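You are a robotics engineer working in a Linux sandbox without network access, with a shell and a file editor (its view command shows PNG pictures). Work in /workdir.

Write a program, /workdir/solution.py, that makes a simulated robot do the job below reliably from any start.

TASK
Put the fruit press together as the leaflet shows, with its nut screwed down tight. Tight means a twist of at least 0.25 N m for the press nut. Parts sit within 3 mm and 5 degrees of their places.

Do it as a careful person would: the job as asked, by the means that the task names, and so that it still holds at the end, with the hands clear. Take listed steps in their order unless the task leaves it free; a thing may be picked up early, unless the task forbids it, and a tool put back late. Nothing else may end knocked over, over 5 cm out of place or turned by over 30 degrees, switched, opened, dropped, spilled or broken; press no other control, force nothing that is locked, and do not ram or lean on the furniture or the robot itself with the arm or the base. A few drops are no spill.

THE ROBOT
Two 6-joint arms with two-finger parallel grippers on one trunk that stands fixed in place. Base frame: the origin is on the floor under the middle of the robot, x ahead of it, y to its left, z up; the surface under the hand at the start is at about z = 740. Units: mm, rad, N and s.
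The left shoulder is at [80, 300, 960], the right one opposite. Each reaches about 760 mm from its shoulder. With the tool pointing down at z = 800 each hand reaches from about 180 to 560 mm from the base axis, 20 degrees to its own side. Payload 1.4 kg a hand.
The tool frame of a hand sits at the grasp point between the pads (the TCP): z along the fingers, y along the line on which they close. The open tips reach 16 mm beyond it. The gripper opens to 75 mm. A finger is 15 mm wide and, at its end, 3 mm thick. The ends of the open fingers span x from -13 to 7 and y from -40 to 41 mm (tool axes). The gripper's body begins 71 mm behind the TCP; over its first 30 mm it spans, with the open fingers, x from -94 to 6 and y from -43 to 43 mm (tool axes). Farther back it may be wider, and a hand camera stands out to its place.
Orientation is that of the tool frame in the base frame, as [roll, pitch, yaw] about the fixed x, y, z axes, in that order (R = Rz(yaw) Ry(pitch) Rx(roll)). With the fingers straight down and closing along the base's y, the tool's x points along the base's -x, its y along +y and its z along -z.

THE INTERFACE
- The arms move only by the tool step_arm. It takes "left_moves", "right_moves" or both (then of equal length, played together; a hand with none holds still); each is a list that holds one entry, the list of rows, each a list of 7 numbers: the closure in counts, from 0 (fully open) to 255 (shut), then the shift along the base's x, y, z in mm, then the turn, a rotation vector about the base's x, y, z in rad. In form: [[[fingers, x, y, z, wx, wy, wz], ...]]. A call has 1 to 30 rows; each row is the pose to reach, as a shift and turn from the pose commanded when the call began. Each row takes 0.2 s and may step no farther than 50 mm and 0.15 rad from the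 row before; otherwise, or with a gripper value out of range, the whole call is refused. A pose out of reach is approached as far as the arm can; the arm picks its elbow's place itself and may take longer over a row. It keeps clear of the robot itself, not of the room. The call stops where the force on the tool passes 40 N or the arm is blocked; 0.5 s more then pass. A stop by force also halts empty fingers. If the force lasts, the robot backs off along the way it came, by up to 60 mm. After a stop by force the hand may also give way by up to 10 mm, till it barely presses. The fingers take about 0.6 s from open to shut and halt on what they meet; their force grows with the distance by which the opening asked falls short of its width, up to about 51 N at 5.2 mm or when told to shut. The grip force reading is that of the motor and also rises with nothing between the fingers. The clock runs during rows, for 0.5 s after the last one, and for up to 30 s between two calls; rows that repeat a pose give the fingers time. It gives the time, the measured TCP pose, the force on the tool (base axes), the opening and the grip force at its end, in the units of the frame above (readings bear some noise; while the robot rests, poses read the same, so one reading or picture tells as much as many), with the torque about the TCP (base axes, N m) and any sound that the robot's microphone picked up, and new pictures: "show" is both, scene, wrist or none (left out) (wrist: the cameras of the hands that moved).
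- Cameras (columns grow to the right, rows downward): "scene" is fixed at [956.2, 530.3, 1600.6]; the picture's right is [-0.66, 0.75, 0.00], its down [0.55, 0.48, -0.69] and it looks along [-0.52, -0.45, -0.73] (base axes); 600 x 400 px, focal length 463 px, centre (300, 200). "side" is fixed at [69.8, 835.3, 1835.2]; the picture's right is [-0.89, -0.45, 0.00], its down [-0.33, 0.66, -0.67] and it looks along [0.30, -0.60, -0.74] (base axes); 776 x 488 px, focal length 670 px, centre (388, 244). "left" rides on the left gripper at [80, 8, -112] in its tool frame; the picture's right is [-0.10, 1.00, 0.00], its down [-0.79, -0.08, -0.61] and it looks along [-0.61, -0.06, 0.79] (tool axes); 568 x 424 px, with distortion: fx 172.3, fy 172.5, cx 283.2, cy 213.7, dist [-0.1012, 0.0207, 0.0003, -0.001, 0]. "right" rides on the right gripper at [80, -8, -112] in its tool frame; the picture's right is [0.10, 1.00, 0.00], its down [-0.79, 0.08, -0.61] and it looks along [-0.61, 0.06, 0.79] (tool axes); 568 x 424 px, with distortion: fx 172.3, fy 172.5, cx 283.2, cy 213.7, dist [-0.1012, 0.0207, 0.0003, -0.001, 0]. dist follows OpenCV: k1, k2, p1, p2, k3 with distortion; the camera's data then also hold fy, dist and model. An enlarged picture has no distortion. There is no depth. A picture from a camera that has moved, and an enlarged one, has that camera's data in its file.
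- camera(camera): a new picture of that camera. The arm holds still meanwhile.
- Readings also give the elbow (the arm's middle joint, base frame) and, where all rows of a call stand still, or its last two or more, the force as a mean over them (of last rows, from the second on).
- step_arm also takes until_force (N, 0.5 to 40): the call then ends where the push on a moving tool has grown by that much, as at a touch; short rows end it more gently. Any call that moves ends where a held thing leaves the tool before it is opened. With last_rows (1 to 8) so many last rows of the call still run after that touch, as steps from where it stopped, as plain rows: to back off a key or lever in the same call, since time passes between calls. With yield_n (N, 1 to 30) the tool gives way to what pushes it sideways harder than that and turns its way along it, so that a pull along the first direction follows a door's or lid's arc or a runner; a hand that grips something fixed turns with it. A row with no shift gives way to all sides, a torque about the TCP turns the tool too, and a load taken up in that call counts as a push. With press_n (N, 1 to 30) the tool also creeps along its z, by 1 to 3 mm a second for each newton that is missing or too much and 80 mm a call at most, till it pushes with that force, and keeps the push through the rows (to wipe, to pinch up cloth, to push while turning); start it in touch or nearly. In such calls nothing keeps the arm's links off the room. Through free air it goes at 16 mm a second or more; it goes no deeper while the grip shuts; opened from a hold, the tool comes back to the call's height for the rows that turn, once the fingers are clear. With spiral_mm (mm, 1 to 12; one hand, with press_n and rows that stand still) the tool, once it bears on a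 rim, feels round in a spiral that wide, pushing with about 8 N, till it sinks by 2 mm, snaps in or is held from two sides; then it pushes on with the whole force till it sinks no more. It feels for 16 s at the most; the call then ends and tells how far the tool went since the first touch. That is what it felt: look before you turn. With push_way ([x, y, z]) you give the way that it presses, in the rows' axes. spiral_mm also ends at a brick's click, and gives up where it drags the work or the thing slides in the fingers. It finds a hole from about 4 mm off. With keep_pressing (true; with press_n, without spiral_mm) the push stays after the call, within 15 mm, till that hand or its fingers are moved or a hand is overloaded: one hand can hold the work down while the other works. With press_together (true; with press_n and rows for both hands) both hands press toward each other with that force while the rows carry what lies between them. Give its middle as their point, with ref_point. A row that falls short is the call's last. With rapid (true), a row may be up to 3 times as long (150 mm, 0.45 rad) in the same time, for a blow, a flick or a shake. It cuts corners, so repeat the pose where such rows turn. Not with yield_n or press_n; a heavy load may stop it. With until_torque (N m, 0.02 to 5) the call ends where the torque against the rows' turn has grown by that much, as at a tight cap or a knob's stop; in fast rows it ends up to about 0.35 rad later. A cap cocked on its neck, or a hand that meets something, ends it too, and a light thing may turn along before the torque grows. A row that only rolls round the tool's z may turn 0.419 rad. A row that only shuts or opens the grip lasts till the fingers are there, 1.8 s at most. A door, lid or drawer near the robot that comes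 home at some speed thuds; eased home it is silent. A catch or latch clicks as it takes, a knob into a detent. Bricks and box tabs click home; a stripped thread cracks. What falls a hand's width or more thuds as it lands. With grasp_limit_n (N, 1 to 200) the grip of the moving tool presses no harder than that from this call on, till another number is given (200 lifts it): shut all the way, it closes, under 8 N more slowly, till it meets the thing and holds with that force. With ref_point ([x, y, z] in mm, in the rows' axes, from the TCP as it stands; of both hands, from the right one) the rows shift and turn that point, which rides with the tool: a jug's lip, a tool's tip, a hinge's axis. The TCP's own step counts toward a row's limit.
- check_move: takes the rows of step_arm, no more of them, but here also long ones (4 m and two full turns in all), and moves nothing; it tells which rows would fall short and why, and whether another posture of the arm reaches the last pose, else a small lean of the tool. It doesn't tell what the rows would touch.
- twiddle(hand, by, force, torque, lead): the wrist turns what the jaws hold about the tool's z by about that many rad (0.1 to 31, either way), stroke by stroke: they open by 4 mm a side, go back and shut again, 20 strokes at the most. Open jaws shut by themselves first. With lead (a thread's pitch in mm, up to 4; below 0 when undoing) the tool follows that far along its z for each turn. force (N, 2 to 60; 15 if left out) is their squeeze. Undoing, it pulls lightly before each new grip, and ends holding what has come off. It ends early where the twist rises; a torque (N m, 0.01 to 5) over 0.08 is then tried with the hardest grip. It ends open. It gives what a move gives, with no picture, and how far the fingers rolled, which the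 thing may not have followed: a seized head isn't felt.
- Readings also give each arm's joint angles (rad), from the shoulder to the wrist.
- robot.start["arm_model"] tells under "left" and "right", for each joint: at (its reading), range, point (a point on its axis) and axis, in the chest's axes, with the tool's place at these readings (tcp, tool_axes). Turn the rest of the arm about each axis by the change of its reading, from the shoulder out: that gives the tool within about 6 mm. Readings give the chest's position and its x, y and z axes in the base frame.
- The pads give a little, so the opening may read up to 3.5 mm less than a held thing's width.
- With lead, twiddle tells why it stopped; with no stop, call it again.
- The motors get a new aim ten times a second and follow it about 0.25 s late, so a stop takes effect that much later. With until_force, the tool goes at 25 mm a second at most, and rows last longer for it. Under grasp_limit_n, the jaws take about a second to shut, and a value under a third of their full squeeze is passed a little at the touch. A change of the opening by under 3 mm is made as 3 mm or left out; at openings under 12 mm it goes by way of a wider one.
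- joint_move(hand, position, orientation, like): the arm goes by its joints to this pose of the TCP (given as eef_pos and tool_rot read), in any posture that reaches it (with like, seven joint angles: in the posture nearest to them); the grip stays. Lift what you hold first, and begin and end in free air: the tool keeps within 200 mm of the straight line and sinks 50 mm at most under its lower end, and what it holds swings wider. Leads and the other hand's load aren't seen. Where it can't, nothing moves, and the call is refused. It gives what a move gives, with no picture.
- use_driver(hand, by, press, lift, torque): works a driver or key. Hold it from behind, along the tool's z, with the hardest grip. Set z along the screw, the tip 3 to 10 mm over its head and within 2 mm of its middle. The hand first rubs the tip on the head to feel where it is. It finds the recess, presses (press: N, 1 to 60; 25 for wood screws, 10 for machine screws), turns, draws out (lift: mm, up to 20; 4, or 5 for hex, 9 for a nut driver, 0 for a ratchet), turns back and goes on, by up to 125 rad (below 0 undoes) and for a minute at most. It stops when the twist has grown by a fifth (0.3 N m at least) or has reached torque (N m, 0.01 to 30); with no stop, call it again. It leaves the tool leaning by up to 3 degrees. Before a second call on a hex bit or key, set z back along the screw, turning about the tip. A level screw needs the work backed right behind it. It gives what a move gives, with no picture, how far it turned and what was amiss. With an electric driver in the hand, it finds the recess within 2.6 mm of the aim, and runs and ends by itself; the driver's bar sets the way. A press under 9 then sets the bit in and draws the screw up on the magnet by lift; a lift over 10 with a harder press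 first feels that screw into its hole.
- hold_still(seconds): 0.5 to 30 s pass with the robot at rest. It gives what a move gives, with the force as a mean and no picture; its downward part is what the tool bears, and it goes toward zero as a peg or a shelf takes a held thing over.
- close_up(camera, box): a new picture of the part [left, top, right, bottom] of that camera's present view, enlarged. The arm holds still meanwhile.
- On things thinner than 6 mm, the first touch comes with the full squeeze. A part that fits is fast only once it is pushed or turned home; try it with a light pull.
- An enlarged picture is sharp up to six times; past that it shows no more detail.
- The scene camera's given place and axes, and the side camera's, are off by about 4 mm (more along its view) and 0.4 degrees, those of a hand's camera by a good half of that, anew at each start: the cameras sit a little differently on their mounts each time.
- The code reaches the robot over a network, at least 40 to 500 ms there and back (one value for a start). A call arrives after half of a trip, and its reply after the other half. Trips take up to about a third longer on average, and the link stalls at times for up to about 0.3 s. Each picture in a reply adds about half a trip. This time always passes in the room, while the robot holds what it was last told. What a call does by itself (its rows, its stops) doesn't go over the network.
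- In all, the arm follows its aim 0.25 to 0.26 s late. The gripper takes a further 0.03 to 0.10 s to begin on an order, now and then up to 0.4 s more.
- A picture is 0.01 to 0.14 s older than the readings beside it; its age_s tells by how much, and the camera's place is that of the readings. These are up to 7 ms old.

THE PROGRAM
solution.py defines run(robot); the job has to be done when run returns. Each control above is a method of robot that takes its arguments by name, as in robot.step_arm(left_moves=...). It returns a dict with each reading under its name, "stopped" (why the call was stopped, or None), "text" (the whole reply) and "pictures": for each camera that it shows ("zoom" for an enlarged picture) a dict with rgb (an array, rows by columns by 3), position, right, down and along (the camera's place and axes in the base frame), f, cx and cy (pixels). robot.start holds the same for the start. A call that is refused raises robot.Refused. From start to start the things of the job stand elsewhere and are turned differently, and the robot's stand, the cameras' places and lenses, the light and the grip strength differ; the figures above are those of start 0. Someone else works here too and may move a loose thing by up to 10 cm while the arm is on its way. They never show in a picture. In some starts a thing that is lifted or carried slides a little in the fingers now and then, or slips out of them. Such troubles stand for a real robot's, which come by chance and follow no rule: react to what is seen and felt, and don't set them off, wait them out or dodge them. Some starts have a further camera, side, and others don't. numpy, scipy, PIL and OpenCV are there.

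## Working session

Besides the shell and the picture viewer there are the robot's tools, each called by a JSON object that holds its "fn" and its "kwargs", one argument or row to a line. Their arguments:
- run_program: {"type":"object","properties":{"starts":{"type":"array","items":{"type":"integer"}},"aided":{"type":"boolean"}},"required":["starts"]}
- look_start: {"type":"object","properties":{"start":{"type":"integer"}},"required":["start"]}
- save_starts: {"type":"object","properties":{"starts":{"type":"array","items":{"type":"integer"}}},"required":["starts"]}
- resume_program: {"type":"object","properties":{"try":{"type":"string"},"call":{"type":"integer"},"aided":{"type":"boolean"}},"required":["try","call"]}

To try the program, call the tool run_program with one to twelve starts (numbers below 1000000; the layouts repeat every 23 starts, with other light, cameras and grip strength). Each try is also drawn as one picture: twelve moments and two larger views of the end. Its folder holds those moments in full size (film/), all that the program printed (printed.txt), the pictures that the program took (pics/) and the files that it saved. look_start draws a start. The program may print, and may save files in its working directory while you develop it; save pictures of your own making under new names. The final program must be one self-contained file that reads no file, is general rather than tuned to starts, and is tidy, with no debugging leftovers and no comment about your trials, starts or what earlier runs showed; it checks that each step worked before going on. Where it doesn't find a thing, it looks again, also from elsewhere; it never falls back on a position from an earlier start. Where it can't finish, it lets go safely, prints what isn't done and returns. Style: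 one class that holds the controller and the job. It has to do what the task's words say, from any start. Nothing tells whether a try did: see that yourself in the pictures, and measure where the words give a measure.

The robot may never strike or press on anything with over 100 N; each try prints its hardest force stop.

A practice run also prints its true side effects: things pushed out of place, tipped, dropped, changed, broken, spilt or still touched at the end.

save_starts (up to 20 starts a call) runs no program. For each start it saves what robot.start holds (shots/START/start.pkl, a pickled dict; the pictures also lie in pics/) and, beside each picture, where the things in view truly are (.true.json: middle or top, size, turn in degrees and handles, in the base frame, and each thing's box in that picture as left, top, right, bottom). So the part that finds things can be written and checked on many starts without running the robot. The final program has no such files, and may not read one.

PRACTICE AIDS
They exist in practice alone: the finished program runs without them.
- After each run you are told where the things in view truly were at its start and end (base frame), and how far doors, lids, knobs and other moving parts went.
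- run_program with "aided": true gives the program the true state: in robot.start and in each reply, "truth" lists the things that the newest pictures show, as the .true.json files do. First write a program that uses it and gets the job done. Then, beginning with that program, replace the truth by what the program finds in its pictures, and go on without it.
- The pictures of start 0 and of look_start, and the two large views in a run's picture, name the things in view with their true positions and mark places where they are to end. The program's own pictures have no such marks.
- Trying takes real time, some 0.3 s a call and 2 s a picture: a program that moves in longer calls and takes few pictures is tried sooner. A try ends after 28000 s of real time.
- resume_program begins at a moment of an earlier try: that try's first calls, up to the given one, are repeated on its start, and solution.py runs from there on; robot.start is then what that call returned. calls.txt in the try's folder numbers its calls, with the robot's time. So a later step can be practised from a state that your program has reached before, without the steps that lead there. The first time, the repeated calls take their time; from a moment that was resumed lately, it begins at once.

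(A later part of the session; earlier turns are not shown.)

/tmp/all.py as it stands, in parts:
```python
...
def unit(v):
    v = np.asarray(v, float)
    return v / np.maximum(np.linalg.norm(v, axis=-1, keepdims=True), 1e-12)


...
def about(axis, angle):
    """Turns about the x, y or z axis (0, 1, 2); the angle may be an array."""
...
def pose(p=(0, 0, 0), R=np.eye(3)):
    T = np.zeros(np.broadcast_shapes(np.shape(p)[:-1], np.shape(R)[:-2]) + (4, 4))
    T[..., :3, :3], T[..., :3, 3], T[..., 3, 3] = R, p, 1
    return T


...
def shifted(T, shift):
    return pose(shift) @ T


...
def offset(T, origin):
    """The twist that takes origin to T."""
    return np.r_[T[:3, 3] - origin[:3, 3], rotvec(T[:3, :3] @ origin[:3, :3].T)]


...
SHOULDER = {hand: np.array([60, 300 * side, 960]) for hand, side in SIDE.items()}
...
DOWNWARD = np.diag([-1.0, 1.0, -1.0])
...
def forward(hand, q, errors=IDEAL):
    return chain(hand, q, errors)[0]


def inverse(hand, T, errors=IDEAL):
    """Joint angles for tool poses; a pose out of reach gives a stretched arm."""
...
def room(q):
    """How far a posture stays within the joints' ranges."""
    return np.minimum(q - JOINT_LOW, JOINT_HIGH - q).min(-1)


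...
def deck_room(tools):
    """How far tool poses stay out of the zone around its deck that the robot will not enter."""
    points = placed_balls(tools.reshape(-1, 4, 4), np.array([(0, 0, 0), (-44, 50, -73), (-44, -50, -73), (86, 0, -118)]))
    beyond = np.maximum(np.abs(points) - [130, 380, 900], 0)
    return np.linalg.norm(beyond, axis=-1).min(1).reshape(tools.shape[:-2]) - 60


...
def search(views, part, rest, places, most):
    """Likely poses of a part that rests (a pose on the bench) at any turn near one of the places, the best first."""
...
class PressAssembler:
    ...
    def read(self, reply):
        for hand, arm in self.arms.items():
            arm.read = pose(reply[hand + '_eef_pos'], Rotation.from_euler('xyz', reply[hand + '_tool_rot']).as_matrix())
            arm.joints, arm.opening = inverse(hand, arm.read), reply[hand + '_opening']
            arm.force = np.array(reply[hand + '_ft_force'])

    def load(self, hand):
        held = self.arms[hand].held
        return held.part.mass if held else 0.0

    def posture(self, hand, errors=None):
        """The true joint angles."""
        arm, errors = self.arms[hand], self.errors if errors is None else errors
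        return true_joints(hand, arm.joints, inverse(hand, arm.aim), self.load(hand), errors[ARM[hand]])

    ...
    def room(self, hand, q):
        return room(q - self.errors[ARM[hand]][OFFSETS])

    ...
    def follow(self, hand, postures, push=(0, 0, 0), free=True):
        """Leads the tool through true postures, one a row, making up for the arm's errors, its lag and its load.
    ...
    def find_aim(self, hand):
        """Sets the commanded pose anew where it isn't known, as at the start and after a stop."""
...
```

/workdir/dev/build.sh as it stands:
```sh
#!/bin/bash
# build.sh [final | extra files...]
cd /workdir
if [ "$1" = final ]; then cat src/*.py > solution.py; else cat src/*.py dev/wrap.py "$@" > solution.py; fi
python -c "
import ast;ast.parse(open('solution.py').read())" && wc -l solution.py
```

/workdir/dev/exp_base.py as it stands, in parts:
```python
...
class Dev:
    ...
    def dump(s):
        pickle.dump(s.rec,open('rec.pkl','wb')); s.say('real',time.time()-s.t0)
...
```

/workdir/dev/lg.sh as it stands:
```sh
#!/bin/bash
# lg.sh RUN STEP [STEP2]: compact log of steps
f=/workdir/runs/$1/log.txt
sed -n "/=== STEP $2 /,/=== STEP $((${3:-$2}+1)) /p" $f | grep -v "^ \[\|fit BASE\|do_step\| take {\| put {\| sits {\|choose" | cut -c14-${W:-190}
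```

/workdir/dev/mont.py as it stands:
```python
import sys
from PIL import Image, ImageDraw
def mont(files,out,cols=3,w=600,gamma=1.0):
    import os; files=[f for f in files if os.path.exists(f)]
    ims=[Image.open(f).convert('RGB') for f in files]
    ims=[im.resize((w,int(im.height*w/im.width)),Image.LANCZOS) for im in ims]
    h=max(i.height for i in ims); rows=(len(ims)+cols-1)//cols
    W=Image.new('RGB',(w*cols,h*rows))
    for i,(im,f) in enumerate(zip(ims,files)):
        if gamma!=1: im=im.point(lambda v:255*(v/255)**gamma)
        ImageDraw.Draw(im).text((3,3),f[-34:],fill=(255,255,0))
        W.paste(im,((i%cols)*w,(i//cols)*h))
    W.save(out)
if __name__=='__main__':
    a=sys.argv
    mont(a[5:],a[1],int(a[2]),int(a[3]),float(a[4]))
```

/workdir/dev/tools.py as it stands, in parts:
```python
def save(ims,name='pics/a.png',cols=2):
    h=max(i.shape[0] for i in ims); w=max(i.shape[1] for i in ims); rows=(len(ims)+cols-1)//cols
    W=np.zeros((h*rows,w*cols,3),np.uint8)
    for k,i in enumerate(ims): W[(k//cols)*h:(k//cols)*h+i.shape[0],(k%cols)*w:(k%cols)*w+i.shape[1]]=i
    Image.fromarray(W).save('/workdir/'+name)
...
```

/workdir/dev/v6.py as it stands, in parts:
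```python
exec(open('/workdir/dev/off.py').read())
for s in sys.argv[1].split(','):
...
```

```bash
cd /workdir; grep -n "TROUBLE\|=== STEP" runs/021_start5/log.txt | cut -c1-100 | tr '\n' ';' ; echo; n=$(grep -B200 TROUBLE runs/021_start5/log.txt | grep "=== STEP" | tail -1 | awk '{print $5}'); W=200 dev/lg.sh 021_start5 $n
```

```text
59:  60.9   106  === STEP 0 after call 31;97: 101.8   156  === STEP 1 after call 54;137: 132.8   201  === STEP 2 after call 80;173: 166.3   245  === STEP 3 after call 103;210: 196.0   287  === STEP 4 after call 126;242: 220.7   321  === STEP 5 after call 144;278: 245.8   362  === STEP 6 after call 165;312: 270.4   399  === STEP 7 after call 184;352: 301.9   440  === STEP 8 after call 209;391: 331.9   479  === STEP 9 after call 233;425: 357.1   512  === STEP 10 after call 252;459: 380.2   542  === STEP 11 after call 271;493: 403.7   574  === STEP 12 after call 290;534: 434.3   615  === STEP 13 after call 316;568: 463.7   654  === STEP 14 after call 336;648: 585.3   804    TROUBLE the stave does not go into its place;761: 698.4   931  === STEP 15 after call 451;800: 733.0   963  === STEP 16 after call 476;833: 764.3   993  === STEP 17 after call 496;
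 === STEP 14 after call 336
   -> {stave left merit 3.18 w33/47 lean 65 pad [-4.  0. 82.] [663.6 141.8 749.1 y-41.7 t0.0] -> [-63.9 -20.8 45.0 y18.0 t0.0]}
   travel left [653.6 150.8 873.1 y138.3 t115.0]
    . call 337 l 21 miss [-0.14 -0.38  1.71] F [-1.3  0.2  1.6] open 47.0
   fit shape8 (v85) sup 0.79 n 169 [-0.3 1.4 -1.6 | -0.3 -0.1 -0.2] [600.6 199.2 739.6 y138.1 t0.4] 
   fit STAVE (v85) sup 0.77 n 87 [0.1 -0.1 -0.0 | 0.1 0.1 0.1] [663.2 143.0 748.0 y-41.8 t0.3] TRUE-EST [2.79 1.71 0.  ] yaw -42.0 tilt 0
   . call 339 l 2 miss [0.9  0.65 1.67] F [ 0.8 -1.   1.7] open 47.0
   . call 340 l 4 miss [-0.64  0.08 -0.51] F [-0.8 -0.8  0.5] open 47.0
   . call 341 l 1 miss [0.81 0.66 0.48] F [-1.2  0.   2. ] open 47.0
   . call 343 l 4 miss [-1.43 -0.82 -2.91] F [-0.9  0.2 -1.7] open 31.8
   travel left [399.4 295.7 905.7 y-117.1 t115.0]
    . call 345 l 32 miss [ 0.16 -0.37 -1.1 ] F [-0.3 -0.7  0.4] open 31.8
   examine_hold left 0.10
    fit STAVE (v86 v87) sup 0.38 n 85 [1.7 -1.4 -0.5 | -0.8 -1.2 0.4] [407.1 306.0 819.7 y63.2 t1.0] TRUE-EST [2.61 1.52 0.28] yaw 63.0 tilt 0
    fit STAVE (v86 v87) sup 0.49 n 108 [-2.6 -7.3 1.7 | -7.8 3.2 0.2] [402.8 300.2 821.9 y63.0 t8.4] TRUE-EST [ 3.08  1.18 -1.33] yaw 63.0 tilt 0
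    fit STAVE (v86 v87) sup 0.51 n 110 [-3.2 -7.4 1.8 | -8.5 4.0 0.1] [402.2 300.0 822.0 y62.9 t9.4] TRUE-EST [ 2.97  0.78 -1.37] yaw 63.0 tilt 0
   . call 348 l 3 miss [-2.97  0.66 -2.65] F [0.2 0.6 0.2] open 31.8
   . call 349 l 1 miss [-1.2   0.58 -1.4 ] F [-1.3 -0.1 -1.3] open 31.8
   . call 350 l 1 miss [ 4.79 -2.35  1.43] F [-0.1  1.   0.4] open 31.8
   . call 351 l 1 miss [0.61 0.29 0.35] F [-0.2  1.   0.5] open 31.8
   lower left [405.3 307.3 785.0 y62.9 t0.0] 24.00
    . call 352 l 3 miss [4.38 2.21 9.13] F [ 0.  -1.8  4.4] open 31.8
    jiggle left [397.3 291.7 886.4 y-119.7 t106.5] 3 3
     . call 354 l 31 miss [1.54 2.59 2.16] F [-1.7  1.6  3. ] open 31.8
    jiggle left [397.3 291.7 886.6 y-119.7 t106.5] 6.50 3
     . call 356 l 43 miss [0.08 1.53 3.06] F [-0.5 -2.3  2. ] open 31.8
    jiggle left [397.3 291.7 887.6 y-119.7 t106.5] 4 7
     . call 358 l 34 miss [ 0.01  1.28 -0.38] F [-1.   3.1  5.7] open 31.8
    . call 359 l 5 miss [ 3.78  4.88 24.24] F [-4.1 -3.9 11.6] open 31.8
    -> False
   . call 360 l 2 miss [-0.38  2.56  2.53] F [-0.2  0.5 -1.5] open 31.8
   examine_hold left 0.03
    fit STAVE (v88 v89) sup 0.46 n 73 [0.4 -0.3 -0.4 | -0.2 -0.2 0.1] [404.9 309.7 818.8 y63.2 t0.7] TRUE-EST [ 1.47  0.81 -1.82] yaw 63.0 tilt 8
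    fit STAVE (v88 v89) sup 0.46 n 72 [-1.0 -2.5 0.2 | -2.3 1.1 0.1] [403.6 307.5 819.4 y63.2 t1.8] TRUE-EST [ 1.73  1.18 -2.35] yaw 63.0 tilt 8
    fit STAVE (v88 v89) sup 0.50 n 83 [-2.2 -4.6 0.5 | -3.9 2.0 0.1] [402.4 305.4 819.7 y63.2 t3.6] TRUE-EST [ 2.1   1.84 -2.59] yaw 63.0 tilt 8
   . call 363 l 2 miss [0.84 0.07 0.44] F [-0.8  0.3  0.3] open 31.8
   . call 364 l 1 miss [-0.29  0.91 -0.81] F [-0.1  2.   1.1] open 31.8
   . call 365 l 1 miss [-0.18  1.53 -0.66] F [-0.9  0.6  0.3] open 31.8
   . call 366 l 1 miss [-0.74  1.18  0.85] F [-0.1  2.3  1.1] open 31.8
   . call 367 l 1 miss [0.2  1.52 0.19] F [0.  1.1 0. ] open 31.8
   . call 368 l 1 miss [ 2.31 -1.47  2.39] F [ 1.4 -3.3 -1.5] open 31.8
   . call 369 l 1 miss [-2.1   2.21 -0.32] F [-0.4 -1.   1.5] open 31.8
   lower left [405.3 307.3 785.0 y62.9 t0.0] 24.00
    . call 370 l 3 miss [-0.31  2.27  9.21] F [-2.2 -1.   5. ] open 31.8
    jiggle left [396.7 290.9 884.8 y-120.5 t102.2] 3 3
     . call 372 l 31 miss [0.03 1.06 1.46] F [-0.1  1.5  3.7] open 31.8
    jiggle left [396.7 290.9 884.2 y-120.5 t102.2] 6.50 3
     . call 374 l 43 miss [-2.69  2.84  2.98] F [ 0.  -0.6  1.8] open 31.8
    jiggle left [396.7 290.9 885.2 y-120.5 t102.2] 4 7
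     . call 376 l 34 miss [-2.27  2.67 -0.28] F [-1.7 -1.1  6.9] open 31.8
    . call 377 l 5 miss [-0.1   4.69 24.55] F [-4.9 -3.9 10.9] open 31.8
    -> False
   . call 378 l 2 miss [-1.    1.86  2.54] F [ 0.5 -0.2 -1.2] open 31.8
   examine_hold left 0.03
    fit STAVE (v90 v91) sup 0.46 n 73 [-1.0 0.0 -0.2 | 0.2 0.5 -0.1] [403.6 309.0 819.4 y62.6 t0.9] TRUE-EST [ 3.12  0.68 -2.35] yaw 63.0 tilt 10
    fit STAVE (v90 v91) sup 0.49 n 74 [-2.1 -2.3 0.1 | -1.6 1.3 -0.0] [402.5 306.7 819.7 y62.7 t1.5] TRUE-EST [ 3.48  1.51 -2.69] yaw 63.0 tilt 10
    fit STAVE (v90 v91) sup 0.49 n 73 [-3.7 -5.1 0.8 | -3.8 2.6 0.0] [400.9 303.9 820.4 y62.8 t4.0] TRUE-EST [ 4.04  2.32 -3.23] yaw 63.0 tilt 10
   . call 381 l 1 miss [-0.81  0.13 -1.22] F [-0.8  2.   0.1] open 31.8
   . call 382 l 1 miss [ 0.45 -0.31  0.87] F [-1.1  1.2  1.1] open 31.8
   lower left [405.2 307.2 785.0 y62.9 t0.0] 24.00
    . call 383 l 3 miss [3.9  2.97 9.11] F [-2.1 -2.4  5.2] open 31.8
    jiggle left [397.0 291.0 884.8 y-118.1 t102.1] 3 3
     . call 385 l 31 miss [0.19 2.8  2.18] F [1.  1.  2.5] open 31.8
    jiggle left [397.0 291.0 885.0 y-118.1 t102.1] 6.50 3
     . call 387 l 43 miss [-0.92 -0.45  2.78] F [ 0.9 -3.2  1.3] open 31.8
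    jiggle left [397.0 291.0 885.8 y-118.1 t102.1] 4 7
     . call 389 l 34 miss [-1.13 -1.53 -0.17] F [-1.1 -3.5  7.9] open 31.8
    . call 390 l 5 miss [ 3.35  3.38 24.08] F [-6.  -4.3  9.8] open 31.8
    -> False
   . call 391 l 2 miss [0.77 1.02 3.73] F [-0.7 -0.1 -1.2] open 31.8
   TROUBLE the stave does not go into its place
  free_hand
   . call 392 l 2 miss [-0.42  1.83  0.37] F [-0.3 -0.5 -3.4] open 31.8
   unload {stave left merit 3.18 w33/47 lean 65 pad [-4.  0. 82.] [663.6 141.8 749.1 y-41.7 t0.0] -> [-63.9 -20.8 45.0 y18.0 t0.0]}
     travel left [649.3 155.7 863.7 y138.0 t101.8]
      . call 394 l 43 miss [2.03 0.84 0.37] F [ 0.7 -0.3  1. ] open 31.8
     examine_hold left 0.06
      fit STAVE (v92) sup 0.65 n 82 [-0.2 0.4 -0.1 | 0.1 -0.1 0.0] [664.9 144.3 784.3 y-41.7 t0.5] TRUE-EST [ 3.3   2.32 -1.34] yaw -42.0 tilt 9
      fit STAVE (v92) sup 0.70 n 83 [4.2 -3.2 -1.0 | -3.6 -4.6 0.0] [669.3 140.7 783.4 y-41.8 t6.3] TRUE-EST [ 2.85  2.69 -0.06] yaw -42.0 tilt 9
      fit STAVE (v92) sup 0.68 n 83 [5.5 -4.4 -1.3 | -5.6 -6.7 0.0] [670.6 139.5 783.1 y-41.8 t9.1] TRUE-EST [3.35 2.25 0.55] yaw -42.0 tilt 9
     . call 396 l 1 miss [ 1.26  1.11 -0.78] F [-1.2  0.3  0.2] open 31.8
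     . call 397 l 1 miss [0.93 0.57 1.85] F [-0.7  0.4  1.1] open 31.8
     . call 398 l 1 miss [0.95 0.64 1.85] F [-0.8 -0.4  0.1] open 31.8
     . call 399 l 1 miss [1.55 0.95 1.92] F [-0.9  0.1  0.9] open 31.8
     . call 400 l 1 miss [0.71 0.84 0.87] F [-1.2  0.8  0.4] open 31.8
     . call 401 l 1 miss [ 0.46 -0.12  0.74] F [ 0.7  0.8 -1. ] open 31.8
     lower left [663.0 143.1 748.0 y-41.9 t0.4] .
      . call 402 l 3 miss [2.65 0.09 7.5 ] F [-1.7  0.4  2.5] open 31.8
      jiggle left [649.6 155.4 846.2 y138.3 t101.8] 3 3
       . call 404 l 31 miss [ 0.99 -0.5   1.34] F [0.  0.  2.2] open 31.8
      jiggle left [649.6 155.4 845.6 y138.3 t101.8] 6.50 3
       . call 406 l 43 miss [0.97 1.84 1.4 ] F [-0.1  0.4  2.3] open 31.8
      jiggle left [649.6 155.4 844.9 y138.3 t101.8] 4 7
       . call 408 l 34 miss [-10.87   2.84 -13.45] F [-1.6 -0.2  9.6] open 31.8
      . call 409 l 3 miss [ 7.69 -0.17 19.  ] F [-5.2  0.3  6.1] open 31.8
      -> False
     . call 410 l 2 miss [-0.61 -0.4  -1.74] F [ 0.7  0.1 -1.1] open 31.8
     examine_hold left 0.03
      fit STAVE (v93) sup 0.64 n 82 [0.2 -0.2 0.1 | -0.1 -0.1 0.0] [662.6 142.5 778.4 y-41.8 t0.4] TRUE-EST [ 2.47  1.15 -2.43] yaw -42.0 tilt 9
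      fit STAVE (v93) sup 0.71 n 83 [4.8 -4.0 -0.9 | -3.7 -4.5 0.0] [667.2 138.7 777.4 y-41.8 t6.1] TRUE-EST [ 1.71  1.77 -1.12] yaw -42.0 tilt 9
      fit STAVE (v93) sup 0.70 n 83 [5.5 -4.6 -1.0 | -4.7 -5.5 0.1] [667.9 138.1 777.3 y-41.8 t7.5] TRUE-EST [ 1.92  1.54 -0.83] yaw -42.0 tilt 9
     . call 412 l 3 miss [-3.24 -1.   -3.87] F [ 0.7  0.3 -2.5] open 31.8
     . call 413 l 1 miss [-1.79 -0.24 -2.46] F [-0.4 -0.2 -1. ] open 31.8
     . call 414 l 1 miss [-0.57 -1.65 -0.19] F [-2.4 -0.3  0.6] open 31.8
     . call 415 l 1 miss [-0.74 -0.83  0.24] F [ 0.2 -0.5 -0.1] open 31.8
     . call 416 l 1 miss [-0.25 -0.45 -0.21] F [ 0.1  0.3 -0.7] open 31.8
     lower left [663.0 143.1 748.0 y-41.9 t0.4] .
      . call 417 l 3 miss [ 3.53 -0.43  6.6 ] F [-1.9  0.4  2.1] open 31.8
      jiggle left [651.3 154.1 848.3 y139.1 t107.6] 3 3
       . call 419 l 31 miss [ -9.31   0.63 -17.04] F [ 1.7  0.5 -0.1] open 31.8
      . call 420 l 2 miss [ 0.2  -0.91  2.74] F [-3.3  1.2  0.7] open 31.8
      -> True
     leave left
      . call 421 l 1 miss [0.45 0.41 0.81] F [-0.7 -0.4  0.1] open 31.8
      . call 423 l 4 miss [-1.06 -0.52 -4.43] F [ 0.3  0.4 -1.8] open 41.9
   -> {stave left merit 3.03 w33/47 lean 50 pad [-4.  0. 66.] [663.0 143.1 748.0 y-41.9 t0.4] -> [-63.9 -20.8 45.0 y18.0 t0.0]}
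   travel left [653.6 152.0 858.2 y138.3 t129.7]
    . call 424 l 12 miss [ 1.22 -0.07  1.49] F [-2.7  0.8  0.5] open 46.9
   fit shape8 (v94) sup 0.50 n 192 [-0.5 -2.8 0.7 | 0.0 -0.1 0.6] [600.0 196.3 740.3 y138.8 t0.3] 
   fit STAVE (v94) sup 0.65 n 89 [-0.3 0.6 0.1 | 0.0 -0.2 -0.5] [662.8 141.6 748.9 y-41.7 t0.5] TRUE-EST [ 2.54  3.19 -0.88] yaw -42.0 tilt 4
   . call 426 l 1 miss [ 0.27 -0.04 -0.71] F [ 0.5  0.3 -0.4] open 46.9
   . call 427 l 3 miss [0.18 1.8  0.56] F [-3.2  0.6  0.7] open 46.9
   . call 428 l 1 miss [ 0.41 -0.34  2.12] F [2.  0.1 0.9] open 46.9
   . call 430 l 4 miss [-0.6   2.03 -2.46] F [-2.7  0.1 -2.2] open 32.2
   travel left [399.9 296.8 892.9 y-117.1 t129.7]
    . call 431 l 28 miss [-2.11  3.11 -2.95] F [-2.7  1.6 -1.2] open 32.2
   examine_hold left 0.06
    fit STAVE (v95 v96) sup 0.27 n 86 [-0.1 -0.5 -0.5 | -0.3 -0.2 0.2] [402.8 309.8 817.8 y63.2 t0.9] TRUE-EST [ 2.67  0.71 -0.79] yaw 63.0 tilt 4
    fit STAVE (v95 v96) sup 0.39 n 105 [-1.6 -4.3 -1.1 | -2.6 0.7 0.4] [401.3 306.0 817.2 y63.3 t2.2] TRUE-EST [ 3.44  2.49 -0.13] yaw 63.0 tilt 4
    fit STAVE (v95 v96) sup 0.40 n 112 [-5.8 -13.1 0.3 | -8.0 3.5 0.4] [397.0 297.3 818.6 y63.3 t8.3] TRUE-EST [ 5.27  6.54 -1.05] yaw 63.0 tilt 4
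   . call 434 l 1 miss [1.48 1.33 0.96] F [ 0.5 -0.1  1.4] open 32.2
   . call 435 l 1 miss [ 0.26  0.14 -0.16] F [ 0.1 -0.9  0.8] open 32.2
   lower left [405.2 307.2 785.0 y62.9 t0.0] 24.00
    . call 436 l 3 miss [3.54 2.46 9.69] F [-1.6 -0.3  6.4] open 32.2
    jiggle left [399.9 296.8 877.6 y-117.1 t129.7] 3 3
     . call 438 l 31 miss [-2.2  -2.41 -5.58] F [ 0.7  0.7 -0.6] open 32.2
    . call 439 l 4 miss [-1.05 -0.93  6.44] F [-1.8 -0.8  4. ] open 32.2
    jiggle left [399.9 296.8 858.4 y-117.1 t129.7] 6.50 3
     . call 441 l 43 miss [-1.16 -0.88  0.16] F [ 1.4 -0.8  1.2] open 32.2
    -> True
   leave left
    . call 442 l 1 miss [ 0.03 -0.54  0.19] F [-1.8  1.3 -1.1] open 32.2
    . call 444 l 4 miss [0.24 0.07 1.97] F [ 0.3 -0.2 -1.2] open 42.1
   fit STAVE (v97 v98) sup 0.39 n 109 [-0.6 -0.5 0.7 | -0.1 -0.0 -0.3] [404.7 306.8 785.7 y62.6 t0.1] TRUE-EST [ 3.37  1.16 -0.69] yaw 63.0 tilt 0
  hunt stave[404.7 306.8 785.7 y62.6 t0.1] [-63.9 -20.8 45.0 y-162.0 t0.0]
   travel left [378.8 268.2 1003.3 y-133.0 t159.9]
    . call 447 l 12 miss [-0.3   1.3   2.45] F [-1.1 -0.4 -2.6] open 75.0
   travel left [366.6 333.7 1003.3 y135.3 t159.9]
    . call 449 l 15 miss [ 0.37 -1.27  1.81] F [ 1.7 -0.2  1.2] open 75.0
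   make_out stave[404.7 306.8 785.7 y62.6 t0.1] (v99 v100 v101) <(2460, 3)> ([404.7 306.8 785.7 y62.6 t0.1] [405.3 307.2 785.0 y-117.1 t0.0])
    fit STAVE (v99 v100 v101) sup 0.58 n 223 [0.0 -0.2 0.0 | -0.4 0.2 0.2] [404.7 306.6 785.7 y62.8 t0.5] TRUE-EST [ 3.13  0.97 -0.73] yaw 63.0 tilt 0
    fit STAVE (v99 v100 v101) sup 0.58 n 225 [-0.5 -0.6 0.7 | -0.5 0.1 0.2] [404.7 306.6 785.7 y-116.9 t0.5] TRUE-EST [ 3.15  0.97 -0.72] yaw 63.0 tilt 0
    fit STAVE (v99 v100 v101) sup 0.25 n 44 [-2.9 -1.7 -1.3 | 0.3 -0.4 0.2] [507.2 368.9 738.7 y120.2 t0.5] TRUE-EST [ -1.85 -10.59  46.35] yaw -9.0 tilt 0
    fit STAVE (v99 v100 v101) sup 0.32 n 47 [0.3 -2.0 -0.5 | 0.3 -0.1 0.2] [510.3 361.4 739.5 y90.2 t0.4] TRUE-EST [-5.24 -3.15 45.48] yaw -9.0 tilt 0
    fit STAVE (v99 v100 v101) sup 0.64 n 29 [-5.0 0.7 -0.4 | -0.0 -0.5 1.9] [505.1 371.2 739.6 y166.9 t0.5] TRUE-EST [  0.34 -13.22  45.42] yaw -9.0 tilt 0
    fit STAVE (v99 v100 v101) sup 0.31 n 192 [3.2 7.2 -1.4 | -0.3 1.1 -0.9] [470.7 278.8 738.6 y119.1 t1.2] TRUE-EST [-22.68  22.92  46.38] yaw -81.0 tilt 0
    fit STAVE (v99 v100 v101) sup 0.14 n 54 [-1.0 0.3 -0.2 | 0.0 -0.1 0.4] [421.6 356.5 744.8 y5.3 t90.1] TRUE-EST [-6.14 -3.24 90.26] yaw -10.0 tilt 0
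    fit STAVE (v99 v100 v101) sup 0.00 n 0 [0.0 0.0 0.0 | 0.0 0.0 0.0] [457.1 345.8 745.0 y45.0 t90.0] TRUE-EST [ 5.57 16.86 89.95] yaw -153.0 tilt 0
    fit STAVE (v99 v100 v101) sup 0.48 n 4 [-0.1 0.0 0.0 | -0.0 -0.0 0.1] [417.8 309.7 745.1 y-12.0 t90.0] TRUE-EST [  6.26 -51.01  89.94] yaw -81.0 tilt 0
    fit STAVE (v99 v100 v101) sup 0.51 n 6 [0.8 2.0 0.7 | -0.0 0.1 -0.6] [444.0 308.1 745.8 y-172.9 t90.0] TRUE-EST [-40.42 -14.68  89.22] yaw -153.0 tilt 0
    fit STAVE (v99 v100 v101) sup 0.41 n 5 [0.8 1.9 0.7 | -0.3 -0.2 3.7] [365.7 387.5 757.2 y33.7 t89.7] TRUE-EST [-14.42  -8.94  77.55] yaw -153.0 tilt 0
    fit STAVE (v99 v100 v101) sup 0.11 n 7 [1.1 0.3 0.1 | 0.0 -0.1 0.8] [356.9 447.6 756.6 y15.8 t90.0] TRUE-EST [  1.52 -21.48  78.42] yaw -10.0 tilt 0
    fit STAVE (v99 v100 v101) sup 0.00 n 0 [0.0 0.0 0.0 | 0.0 0.0 0.0] [343.9 402.5 756.5 y45.0 t90.0] TRUE-EST [-7.27 10.85 78.5 ] yaw -10.0 tilt 0
    fit STAVE (v99 v100 v101) sup 0.00 n 0 [0.0 0.0 0.0 | 0.0 0.0 0.0] [369.8 341.1 756.5 y75.0 t90.0] TRUE-EST [-10.11 -20.2   78.5 ] yaw 63.0 tilt 0
    fit STAVE (v99 v100 v101) sup 0.28 n 321 [0.7 2.4 -1.2 | -0.8 7.3 0.0] [429.7 309.7 816.1 y175.3 t35.7] TRUE-EST [-16.31 -30.39 -21.73] yaw 63.0 tilt 0
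    fit STAVE (v99 v100 v101) sup 0.29 n 243 [6.0 -0.8 -5.6 | 6.7 8.2 7.6] [423.9 372.1 870.8 y-170.9 t121.4] TRUE-EST [-21.62 -21.81  -9.75] yaw 63.0 tilt 0
    fit STAVE (v99 v100 v101) sup 0.25 n 313 [-0.3 5.2 -3.1 | 6.0 -2.0 -3.1] [412.0 367.8 884.8 y175.2 t130.9] TRUE-EST [-11.94 -22.85 -17.06] yaw 63.0 tilt 0
    fit STAVE (v99 v100 v101) sup 0.29 n 232 [0.4 -2.3 -3.7 | 0.1 -3.3 7.0] [430.7 390.7 843.2 y178.7 t64.8] TRUE-EST [-39.07 -10.22 -29.45] yaw -153.0 tilt 0
    fit STAVE (v99 v100 v101) sup 0.25 n 243 [-1.1 -0.6 -3.9 | -4.4 7.7 4.3] [425.5 288.5 824.6 y169.1 t53.5] TRUE-EST [-11.53 -20.2  -19.33] yaw 63.0 tilt 0
    fit STAVE (v99 v100 v101) sup 0.30 n 236 [-4.8 -0.6 -2.4 | -7.6 5.6 -5.6] [430.8 389.1 843.1 y142.6 t53.7] TRUE-EST [-34.77 -15.6  -37.66] yaw -153.0 tilt 0
    fit STAVE (v99 v100 v101) sup 0.39 n 271 [-6.2 2.7 -6.5 | 2.5 4.2 -0.4] [404.6 300.1 805.1 y60.0 t10.2] TRUE-EST [  7.13  -0.12 -19.29] yaw 63.0 tilt 0
    fit STAVE (v99 v100 v101) sup 0.27 n 247 [-2.3 -2.9 -4.2 | 1.8 -0.2 -3.7] [384.9 311.6 888.2 y146.2 t115.9] TRUE-EST [-33.02 -10.5  -31.35] yaw -153.0 tilt 0
    -> True
 === STEP 15 after call 451
```

```bash
cd /workdir; d=runs/021_start5/fits; python dev/mont.py pics/m019.png 3 600 1 $d/086_STAVE.jpg $d/087_STAVE.jpg $d/089_STAVE.jpg $d/095_STAVE.jpg $d/096_STAVE.jpg $d/098_STAVE.jpg
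```

```text
(no output)
```

View /workdir/pics/m019.png

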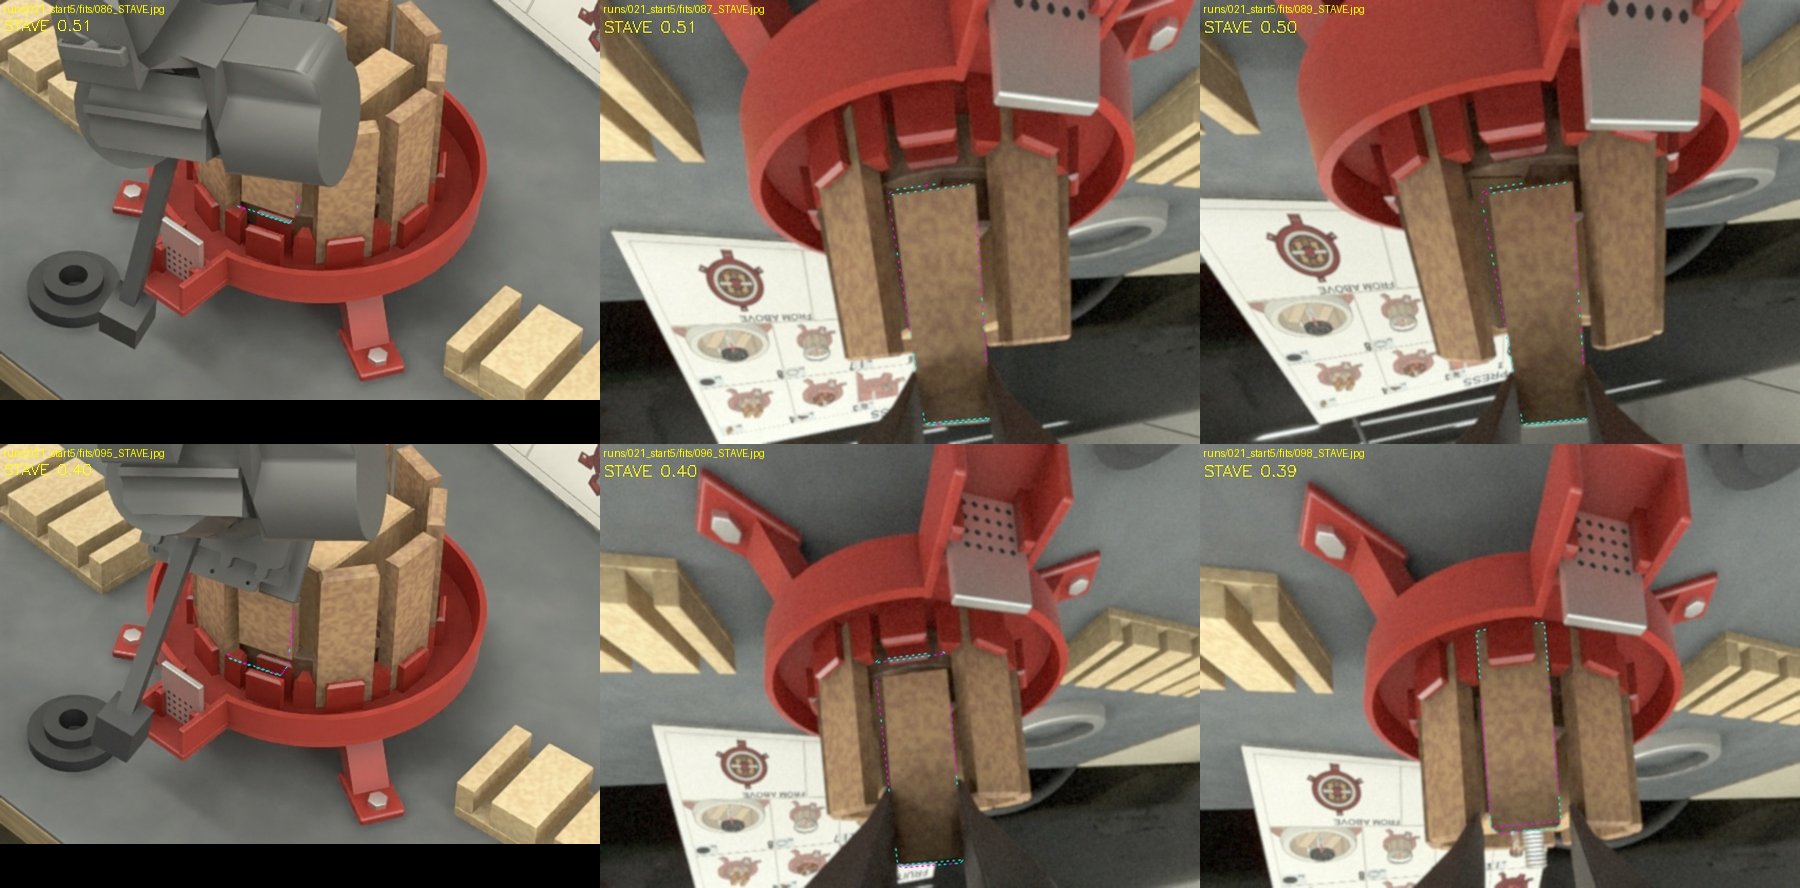

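```bash
cd /workdir; ls runs/020_start0; tail -40 runs/020_start0/solution.py 2>/dev/null | head -60; head -c 3000 runs/020_start0/log.txt; ls -t dev/*.py | head; cat dev/z1.py
```

```text
calls.txt
film
film.png
fits
guard.pkl
log.txt
pics
printed.txt
rec.pkl
solution.py
states
        pickle.dump(_state(self), open('states/%02d.pkl' % number, 'wb')); say('=== STEP', number, 'after call', self.robot.calls)
        return _do_step(self, number)
    PressAssembler.do_step = _dev_step


def _main(job):
    job.assemble()


def run(robot):
    _D.log = open('log.txt', 'w'); _D.rec = open('rec.pkl', 'wb'); _D.t0 = time.time()
    for d in ('fits', 'states'): os.makedirs(d, exist_ok=True)
    if 'scene' not in robot.start['pictures'] or 'left' not in robot.start['pictures']:
        robot.start['pictures'].update(pickle.load(open(_FROM + '/states/pictures.pkl', 'rb')))
    pickle.dump({k: v for k, v in robot.start['pictures'].items() if k != 'zoom'}, open('states/pictures.pkl', 'wb'))
    _D.job = job = PressAssembler(_Robot(robot)); _D.last = robot.start
    try: _main(job)
    except Exception: say(traceback.format_exc()); print(traceback.format_exc()[-300:])
    pickle.dump(_state(job), open('states/end.pkl', 'wb')); say('END cpu %.0f' % time.process_time())


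def _main(job):
    rng = np.random.default_rng(0); out = []; hand = 'right'; arm = job.arms[hand]
    job.find_aim(hand)
    balls = gripper_balls(20)
    while len(out) < 220:
        bearing = rng.uniform(-1.9, 1.0); r = rng.uniform(130, 300)
        p = SHOULDER[hand] * [1, 1, 0] + [r * np.cos(bearing), r * np.sin(bearing), rng.uniform(760, 900)]
        T = pose(p, about(2, bearing + rng.choice([0, 1]) * rng.uniform(-2, 2)) @ about(1, -rng.uniform(-0.7, 0.8)) @ DOWNWARD)
        S = shifted(T, 70 * np.array([np.cos(bearing), np.sin(bearing), 0.5]))
        c = clearance(placed_balls(T[None], balls), balls[:, 3], [(TRUNK, standing(z=BENCH_Z))], 200)
        c = clearance(placed_balls(shifted(T, 500 * UP)[None], balls), balls[:, 3], [(TRUNK, standing(z=BENCH_Z + 500))], 200)[0]
        if min(room(inverse(hand, T)), room(inverse(hand, S))) < 0.05 or not -5 < c < 75: continue
        q0, q1 = arm.joints, inverse(hand, S)
        way = [forward(hand, q) for q in np.linspace(q0, q1, 6)[1:]] + [T]
        rows = [[190, *offset(W, arm.aim).tolist()] for W in way]
        try: text = job.robot.robot.check_move(**{hand + '_moves': [rows]})['text']
        except Exception as e: text = 'REFUSED ' + str(e)
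        out.append((T, S, c, text)); say('%.1f' % c, _p(T), text[:260].replace('\n', ' | '))
    pickle.dump(out, open('guard.pkl', 'wb'))
   1.0     1  29.3 [311.5 -335.6 836.1 y171.9 t150.0] every row is in reach
   1.0     2  16.2 [231.2 -358.6 819.2 y53.0 t150.6] right hand would fall short: row 6 (row 6: the arm would meet the robot's body; short by 59.0 mm and 0.0 rad; no clear posture reaches the last pose from here; it does with the tool turned by [-0.105, 0.489, 0.175] rad about the base axes)
   1.0     2  25.6 [207.8 -472.5 805.1 y130.6 t168.9] every row is in reach
   1.0     2  45.3 [218.4 -236.3 882.7 y100.8 t168.8] every row is in reach
   1.0     3  68.4 [82.0 -505.4 871.5 y-6.6 t174.7] right hand would fall short: row 5, 6 (row 5: joint 6 at its end (1 is at the shoulder); short by 35.0 mm and 2.182 rad; another posture of the arm reaches the last pose)
   1.0     3  57.5 [297.4 -470.5 830.0 y144.3 t166.8] every row is in reach
   1.0     4  16.6 [220.9 -57.1 824.4 y-124.1 t174.6] every row is in reach
   1.0     4  48.0 [246.3 -225.9 862.8 y-109.9 t140.0] every row is in reach
   1.0     4  18.5 [247.2 -201.4 792.5 y-55.2 t162.8] right hand would fall short: row 6 (row 6: the arm would meet the robot's body; short by 37.0 mm and 0.0 rad; no clear posture reaches the last pose from here; it does with the tool turned by [0.105, 0.506, -0.105] rad about the base axes)
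   1.0     5  55.8 [253.7 -367.9 890.3 y55.4 t157.2] every row is in reach
   1.0     6  32.5 [193.9 -315.9 860.7 y173.2 t176.0] right hand would fall short: row 6 (row 6: the arm would meet the robot's body; short by 41.0 mm and 0.0 rad; no clear posture reaches the last pose from here; it does with the tool turned by [-0.332, 0.419, -0.017] rad about the base axes)
   1.0     6  10.5 [159.0 -199.2 877.8 y-134.5 t169.5] every row is in reach
   1.0     7  12.5 [263.0 -202.4 800.4 y-154.3 t166.3] every row is in reach
   1.0     7  73.6 [78.4 -498.3 887.4 y169.3 t175.6] every row is in reach
   1.0     8  49.7 [154.4 -448.4 880.8 y124.9 t169.5] every row is in reach
   1.0     8  12.9 [226.5 -148.0 841.0 y-131.7 t175.1] every row is in reach
   1.0     8  67.1 [38.8 -596.2 840.0 y85.9 t153.7] every row is in reach
   1.0     9  13.5 [196.4 -114.4 804.8 y-86.8 t156.7] right hand would fall short: row 6 (row 6: the arm would meet the robot's body; short by 68.0 mm and 0.0 rad; no clear posture reaches the last pose from here)
   1.0     9  68.3 [286.5 -351.8 894.7 y167.1 t177.1] every row is in reach
   1.0    10  57.5 [214.8 -259.2 814.3 y-113.5 t147.4] every row is in reach
   1.0    10  19.2 [263.0 -490.7 826.1 y136.8 t154.3] every row is in reach
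   1.0    10  72.9 [242.7 -415.8 870.6 y147.6 t156.8] every row is in reach
   1.0    11  72.7 [22.1 -569.3 813.5 y42.0 t134.7] every row is in reach
   1.0    12  46.2 [325.7 -229.7 779.5 y-165.2 t149.5] every row is in reach
   1.0    12  15.7 [219.7 -78.0 819.4 y-125.7 t176.8] every row is in reach
   1.0    12  71.7 [236.1 -400.6 819.3 y150.3 t150.4] every row is in reach
   1.0    13  6.1 [283.7 -263.1 875.6 y-163.3 t150.2] every row is in reach
   1.0   dev/wrap.py
dev/v6.py
dev/v5.py
dev/off.py
dev/h3.py
dev/h1.py
dev/z1.py
dev/bench.py
dev/bench_make.py
dev/y3.py


def _main(job):
    rng = np.random.default_rng(0); out = []; hand = 'right'; arm = job.arms[hand]
    job.find_aim(hand)
    balls = gripper_balls(20)
    while len(out) < 220:
        bearing = rng.uniform(-1.9, 1.0); r = rng.uniform(130, 300)
        p = SHOULDER[hand] * [1, 1, 0] + [r * np.cos(bearing), r * np.sin(bearing), rng.uniform(760, 900)]
        T = pose(p, about(2, bearing + rng.choice([0, 1]) * rng.uniform(-2, 2)) @ about(1, -rng.uniform(-0.7, 0.8)) @ DOWNWARD)
        S = shifted(T, 70 * np.array([np.cos(bearing), np.sin(bearing), 0.5]))
        c = clearance(placed_balls(T[None], balls), balls[:, 3], [(TRUNK, standing(z=BENCH_Z))], 200)
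        c = clearance(placed_balls(shifted(T, 500 * UP)[None], balls), balls[:, 3], [(TRUNK, standing(z=BENCH_Z + 500))], 200)[0]
        if min(room(inverse(hand, T)), room(inverse(hand, S))) < 0.05 or not -5 < c < 75: continue
        q0, q1 = arm.joints, inverse(hand, S)
        way = [forward(hand, q) for q in np.linspace(q0, q1, 6)[1:]] + [T]
        rows = [[190, *offset(W, arm.aim).tolist()] for W in way]
        try: text = job.robot.robot.check_move(**{hand + '_moves': [rows]})['text']
        except Exception as e: text = 'REFUSED ' + str(e)
        out.append((T, S, c, text)); say('%.1f' % c, _p(T), text[:260].replace('\n', ' | '))
    pickle.dump(out, open('guard.pkl', 'wb'))
```

```bash
cd /workdir; cat > dev/z2.py <<'E'


def _main(job):
    import re
    rng = np.random.default_rng(1); out = []; hand = 'left'; arm = job.arms[hand]
    job.find_aim(hand)
    job.follow(hand, np.linspace(job.posture(hand), np.array([0.9, 0.1, 1.8, 1.2, 0, 0]), 20)[1:])
    while len(out) < 900:
        bearing = rng.uniform(-0.9, 1.9); r = rng.uniform(110, 220)
        p = SHOULDER[hand] * [1, 1, 0] + [r * np.cos(bearing), r * np.sin(bearing), rng.uniform(745, 900)]
        T = pose(p, about(2, bearing + rng.uniform(-1.9, 1.9)) @ about(1, -rng.uniform(-0.8, 0.8)) @ DOWNWARD)
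        away = unit(p - np.clip(p, [-130, -380, 0], [130, 380, 900]))
        S = shifted(T, 110 * away)
        if min(room(inverse(hand, T)), room(inverse(hand, S))) < 0.03 or deck_room(T) > 25 or deck_room(S) < 30 or not away.any(): continue
        q0, q1 = arm.joints, inverse(hand, S)
        way = [forward(hand, q) for q in np.linspace(q0, q1, 4)[1:]] + [T]
        rows = [[190, *offset(W, arm.aim).tolist()] for W in way]
        try: text = job.robot.robot.check_move(**{hand + '_moves': [rows]})['text']
        except Exception as e: text = 'REFUSED ' + str(e)
        out.append((T, S, text))
    pickle.dump(out, open('guard.pkl', 'wb'))
E
dev/build.sh dev/z2.py; python - <<'E'
from PIL import Image
a=Image.open('/workdir/shots/11/pics/000_scene.png').convert('RGB').resize((1200,800),Image.LANCZOS)
a.save('/workdir/pics/m020.png')
E
```

```text
2001 solution.py
```

{"fn": "run_program", "kwargs": {
  "starts": [11],
  "aided": true
}}

```text
start 11: the program ran to its end; ended at 116 s after 902 calls; force stops 0; side effects: none; picture: runs/022_start11/film.png
truly, at the start (base frame, mm): oak stave middle [174.0, 610.0, 798.0], turned -39.0 degrees; oak stave middle [207.0, 584.0, 798.0], turned -39.0 degrees; oak stave middle [240.0, 558.0, 798.0], turned -39.0 degrees; oak stave middle [273.0, 531.0, 798.0], turned -39.0 degrees; oak stave middle [305.0, 505.0, 798.0], turned -39.0 degrees; oak stave middle [578.0, 187.0, 798.0], turned -42.0 degrees; oak stave middle [609.0, 158.0, 798.0], turned -42.0 degrees; oak stave middle [640.0, 130.0, 798.0], turned -42.0 degrees; oak stave middle [671.0, 102.0, 798.0], turned -42.0 degrees; oak stave middle [702.0, 74.0, 798.0], turned -42.0 degrees; steel hoop middle [335.0, 726.0, 751.0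], turned -13.0 degrees; half plate middle [447.0, 206.0, 761.0], turned -25.0 degrees; press block middle [579.0, 311.0, 773.0], turned -15.0 degrees; half plate middle [536.0, 68.0, 761.0], turned -55.0 degrees; press block middle [730.0, 236.0, 773.0], turned -12.0 degrees; thrust collar middle [271.0, 380.0, 748.0], turned -61.0 degrees
truly, at the end (base frame, mm): oak stave middle [174.0, 610.0, 798.0], turned -39.0 degrees; oak stave middle [207.0, 584.0, 798.0], turned -39.0 degrees; oak stave middle [240.0, 558.0, 798.0], turned -39.0 degrees; oak stave middle [273.0, 531.0, 798.0], turned -39.0 degrees; oak stave middle [305.0, 505.0, 798.0], turned -39.0 degrees; oak stave middle [578.0, 187.0, 798.0], turned -42.0 degrees; oak stave middle [609.0, 158.0, 798.0], turned -42.0 degrees; oak stave middle [640.0, 130.0, 798.0], turned -42.0 degrees; oak stave middle [671.0, 102.0, 798.0], turned -42.0 degrees; oak stave middle [702.0, 74.0, 798.0], turned -42.0 degrees; steel hoop middle [335.0, 726.0, 751.0], turned -13.0 degrees; half plate middle [447.0, 206.0, 761.0], turned -25.0 degrees; press block middle [579.0, 311.0, 773.0], turned -15.0 degrees; half plate middle [536.0, 68.0, 761.0], turned -55.0 degrees; press block middle [730.0, 236.0, 773.0], turned -12.0 degrees; thrust collar middle [271.0, 380.0, 748.0], turned -61.0 degrees
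```

View /workdir/pics/m020.png

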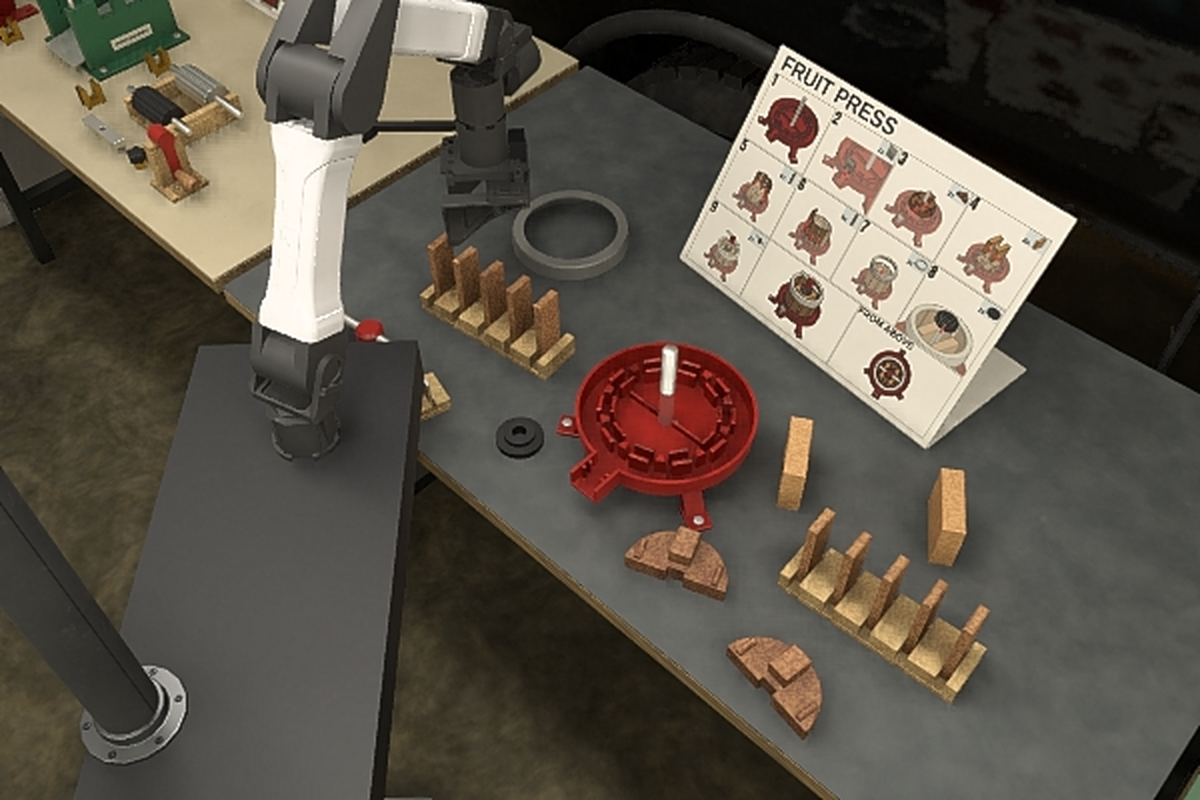

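```bash
cd /workdir; cat > dev/z3.py <<'E'
exec(open('/workdir/dev/off.py').read())
import re, collections
out=pickle.load(open('/workdir/runs/022_start11/guard.pkl','rb'))
c=collections.Counter(re.sub(r'[-\d.]+','#',t)[:110] for _,_,t in out)
for k,v in c.most_common(12): print(v,k)
B=[];F=[]
for T,S,t in out:
    m=re.search(r"short: row 4 \(row 4: the arm would meet the robot's body; short by ([\d.]+) mm and ([\d.]+) rad",t)
    if m: B.append(shifted(T,float(m[1])*unit(S[:3,3]-T[:3,3])))
    elif 'every row' in t: F.append(T)
B=np.array(B);F=np.array(F); print(len(B),len(F))
print('boundary deck_room',np.percentile(deck_room(B),[0,5,25,50,75,95,100]))
print('free deck_room',np.percentile(deck_room(F),[0,5,25,50,75,95,100]))
pickle.dump((B,F),open('/tmp/guard.pkl','wb'))
E
python dev/z3.py
```

```text
551 left hand would fall short: row # (row #: the arm would meet the robot's body; short by # mm and # rad; no cle
342 every row is in reach
6 left hand would fall short: row #, # (row #: joint # at its end (# is at the shoulder); short by # mm and # ra
1 left hand would fall short: row # (row #: the arm would meet the robot's body; short by # mm and # rad; anothe
552 342
boundary deck_room [-60.   -27.37  -8.05   3.84  15.6   31.1   46.08]
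free deck_room [-60.   -43.51 -16.27   1.48  13.78  22.21  24.99]
```

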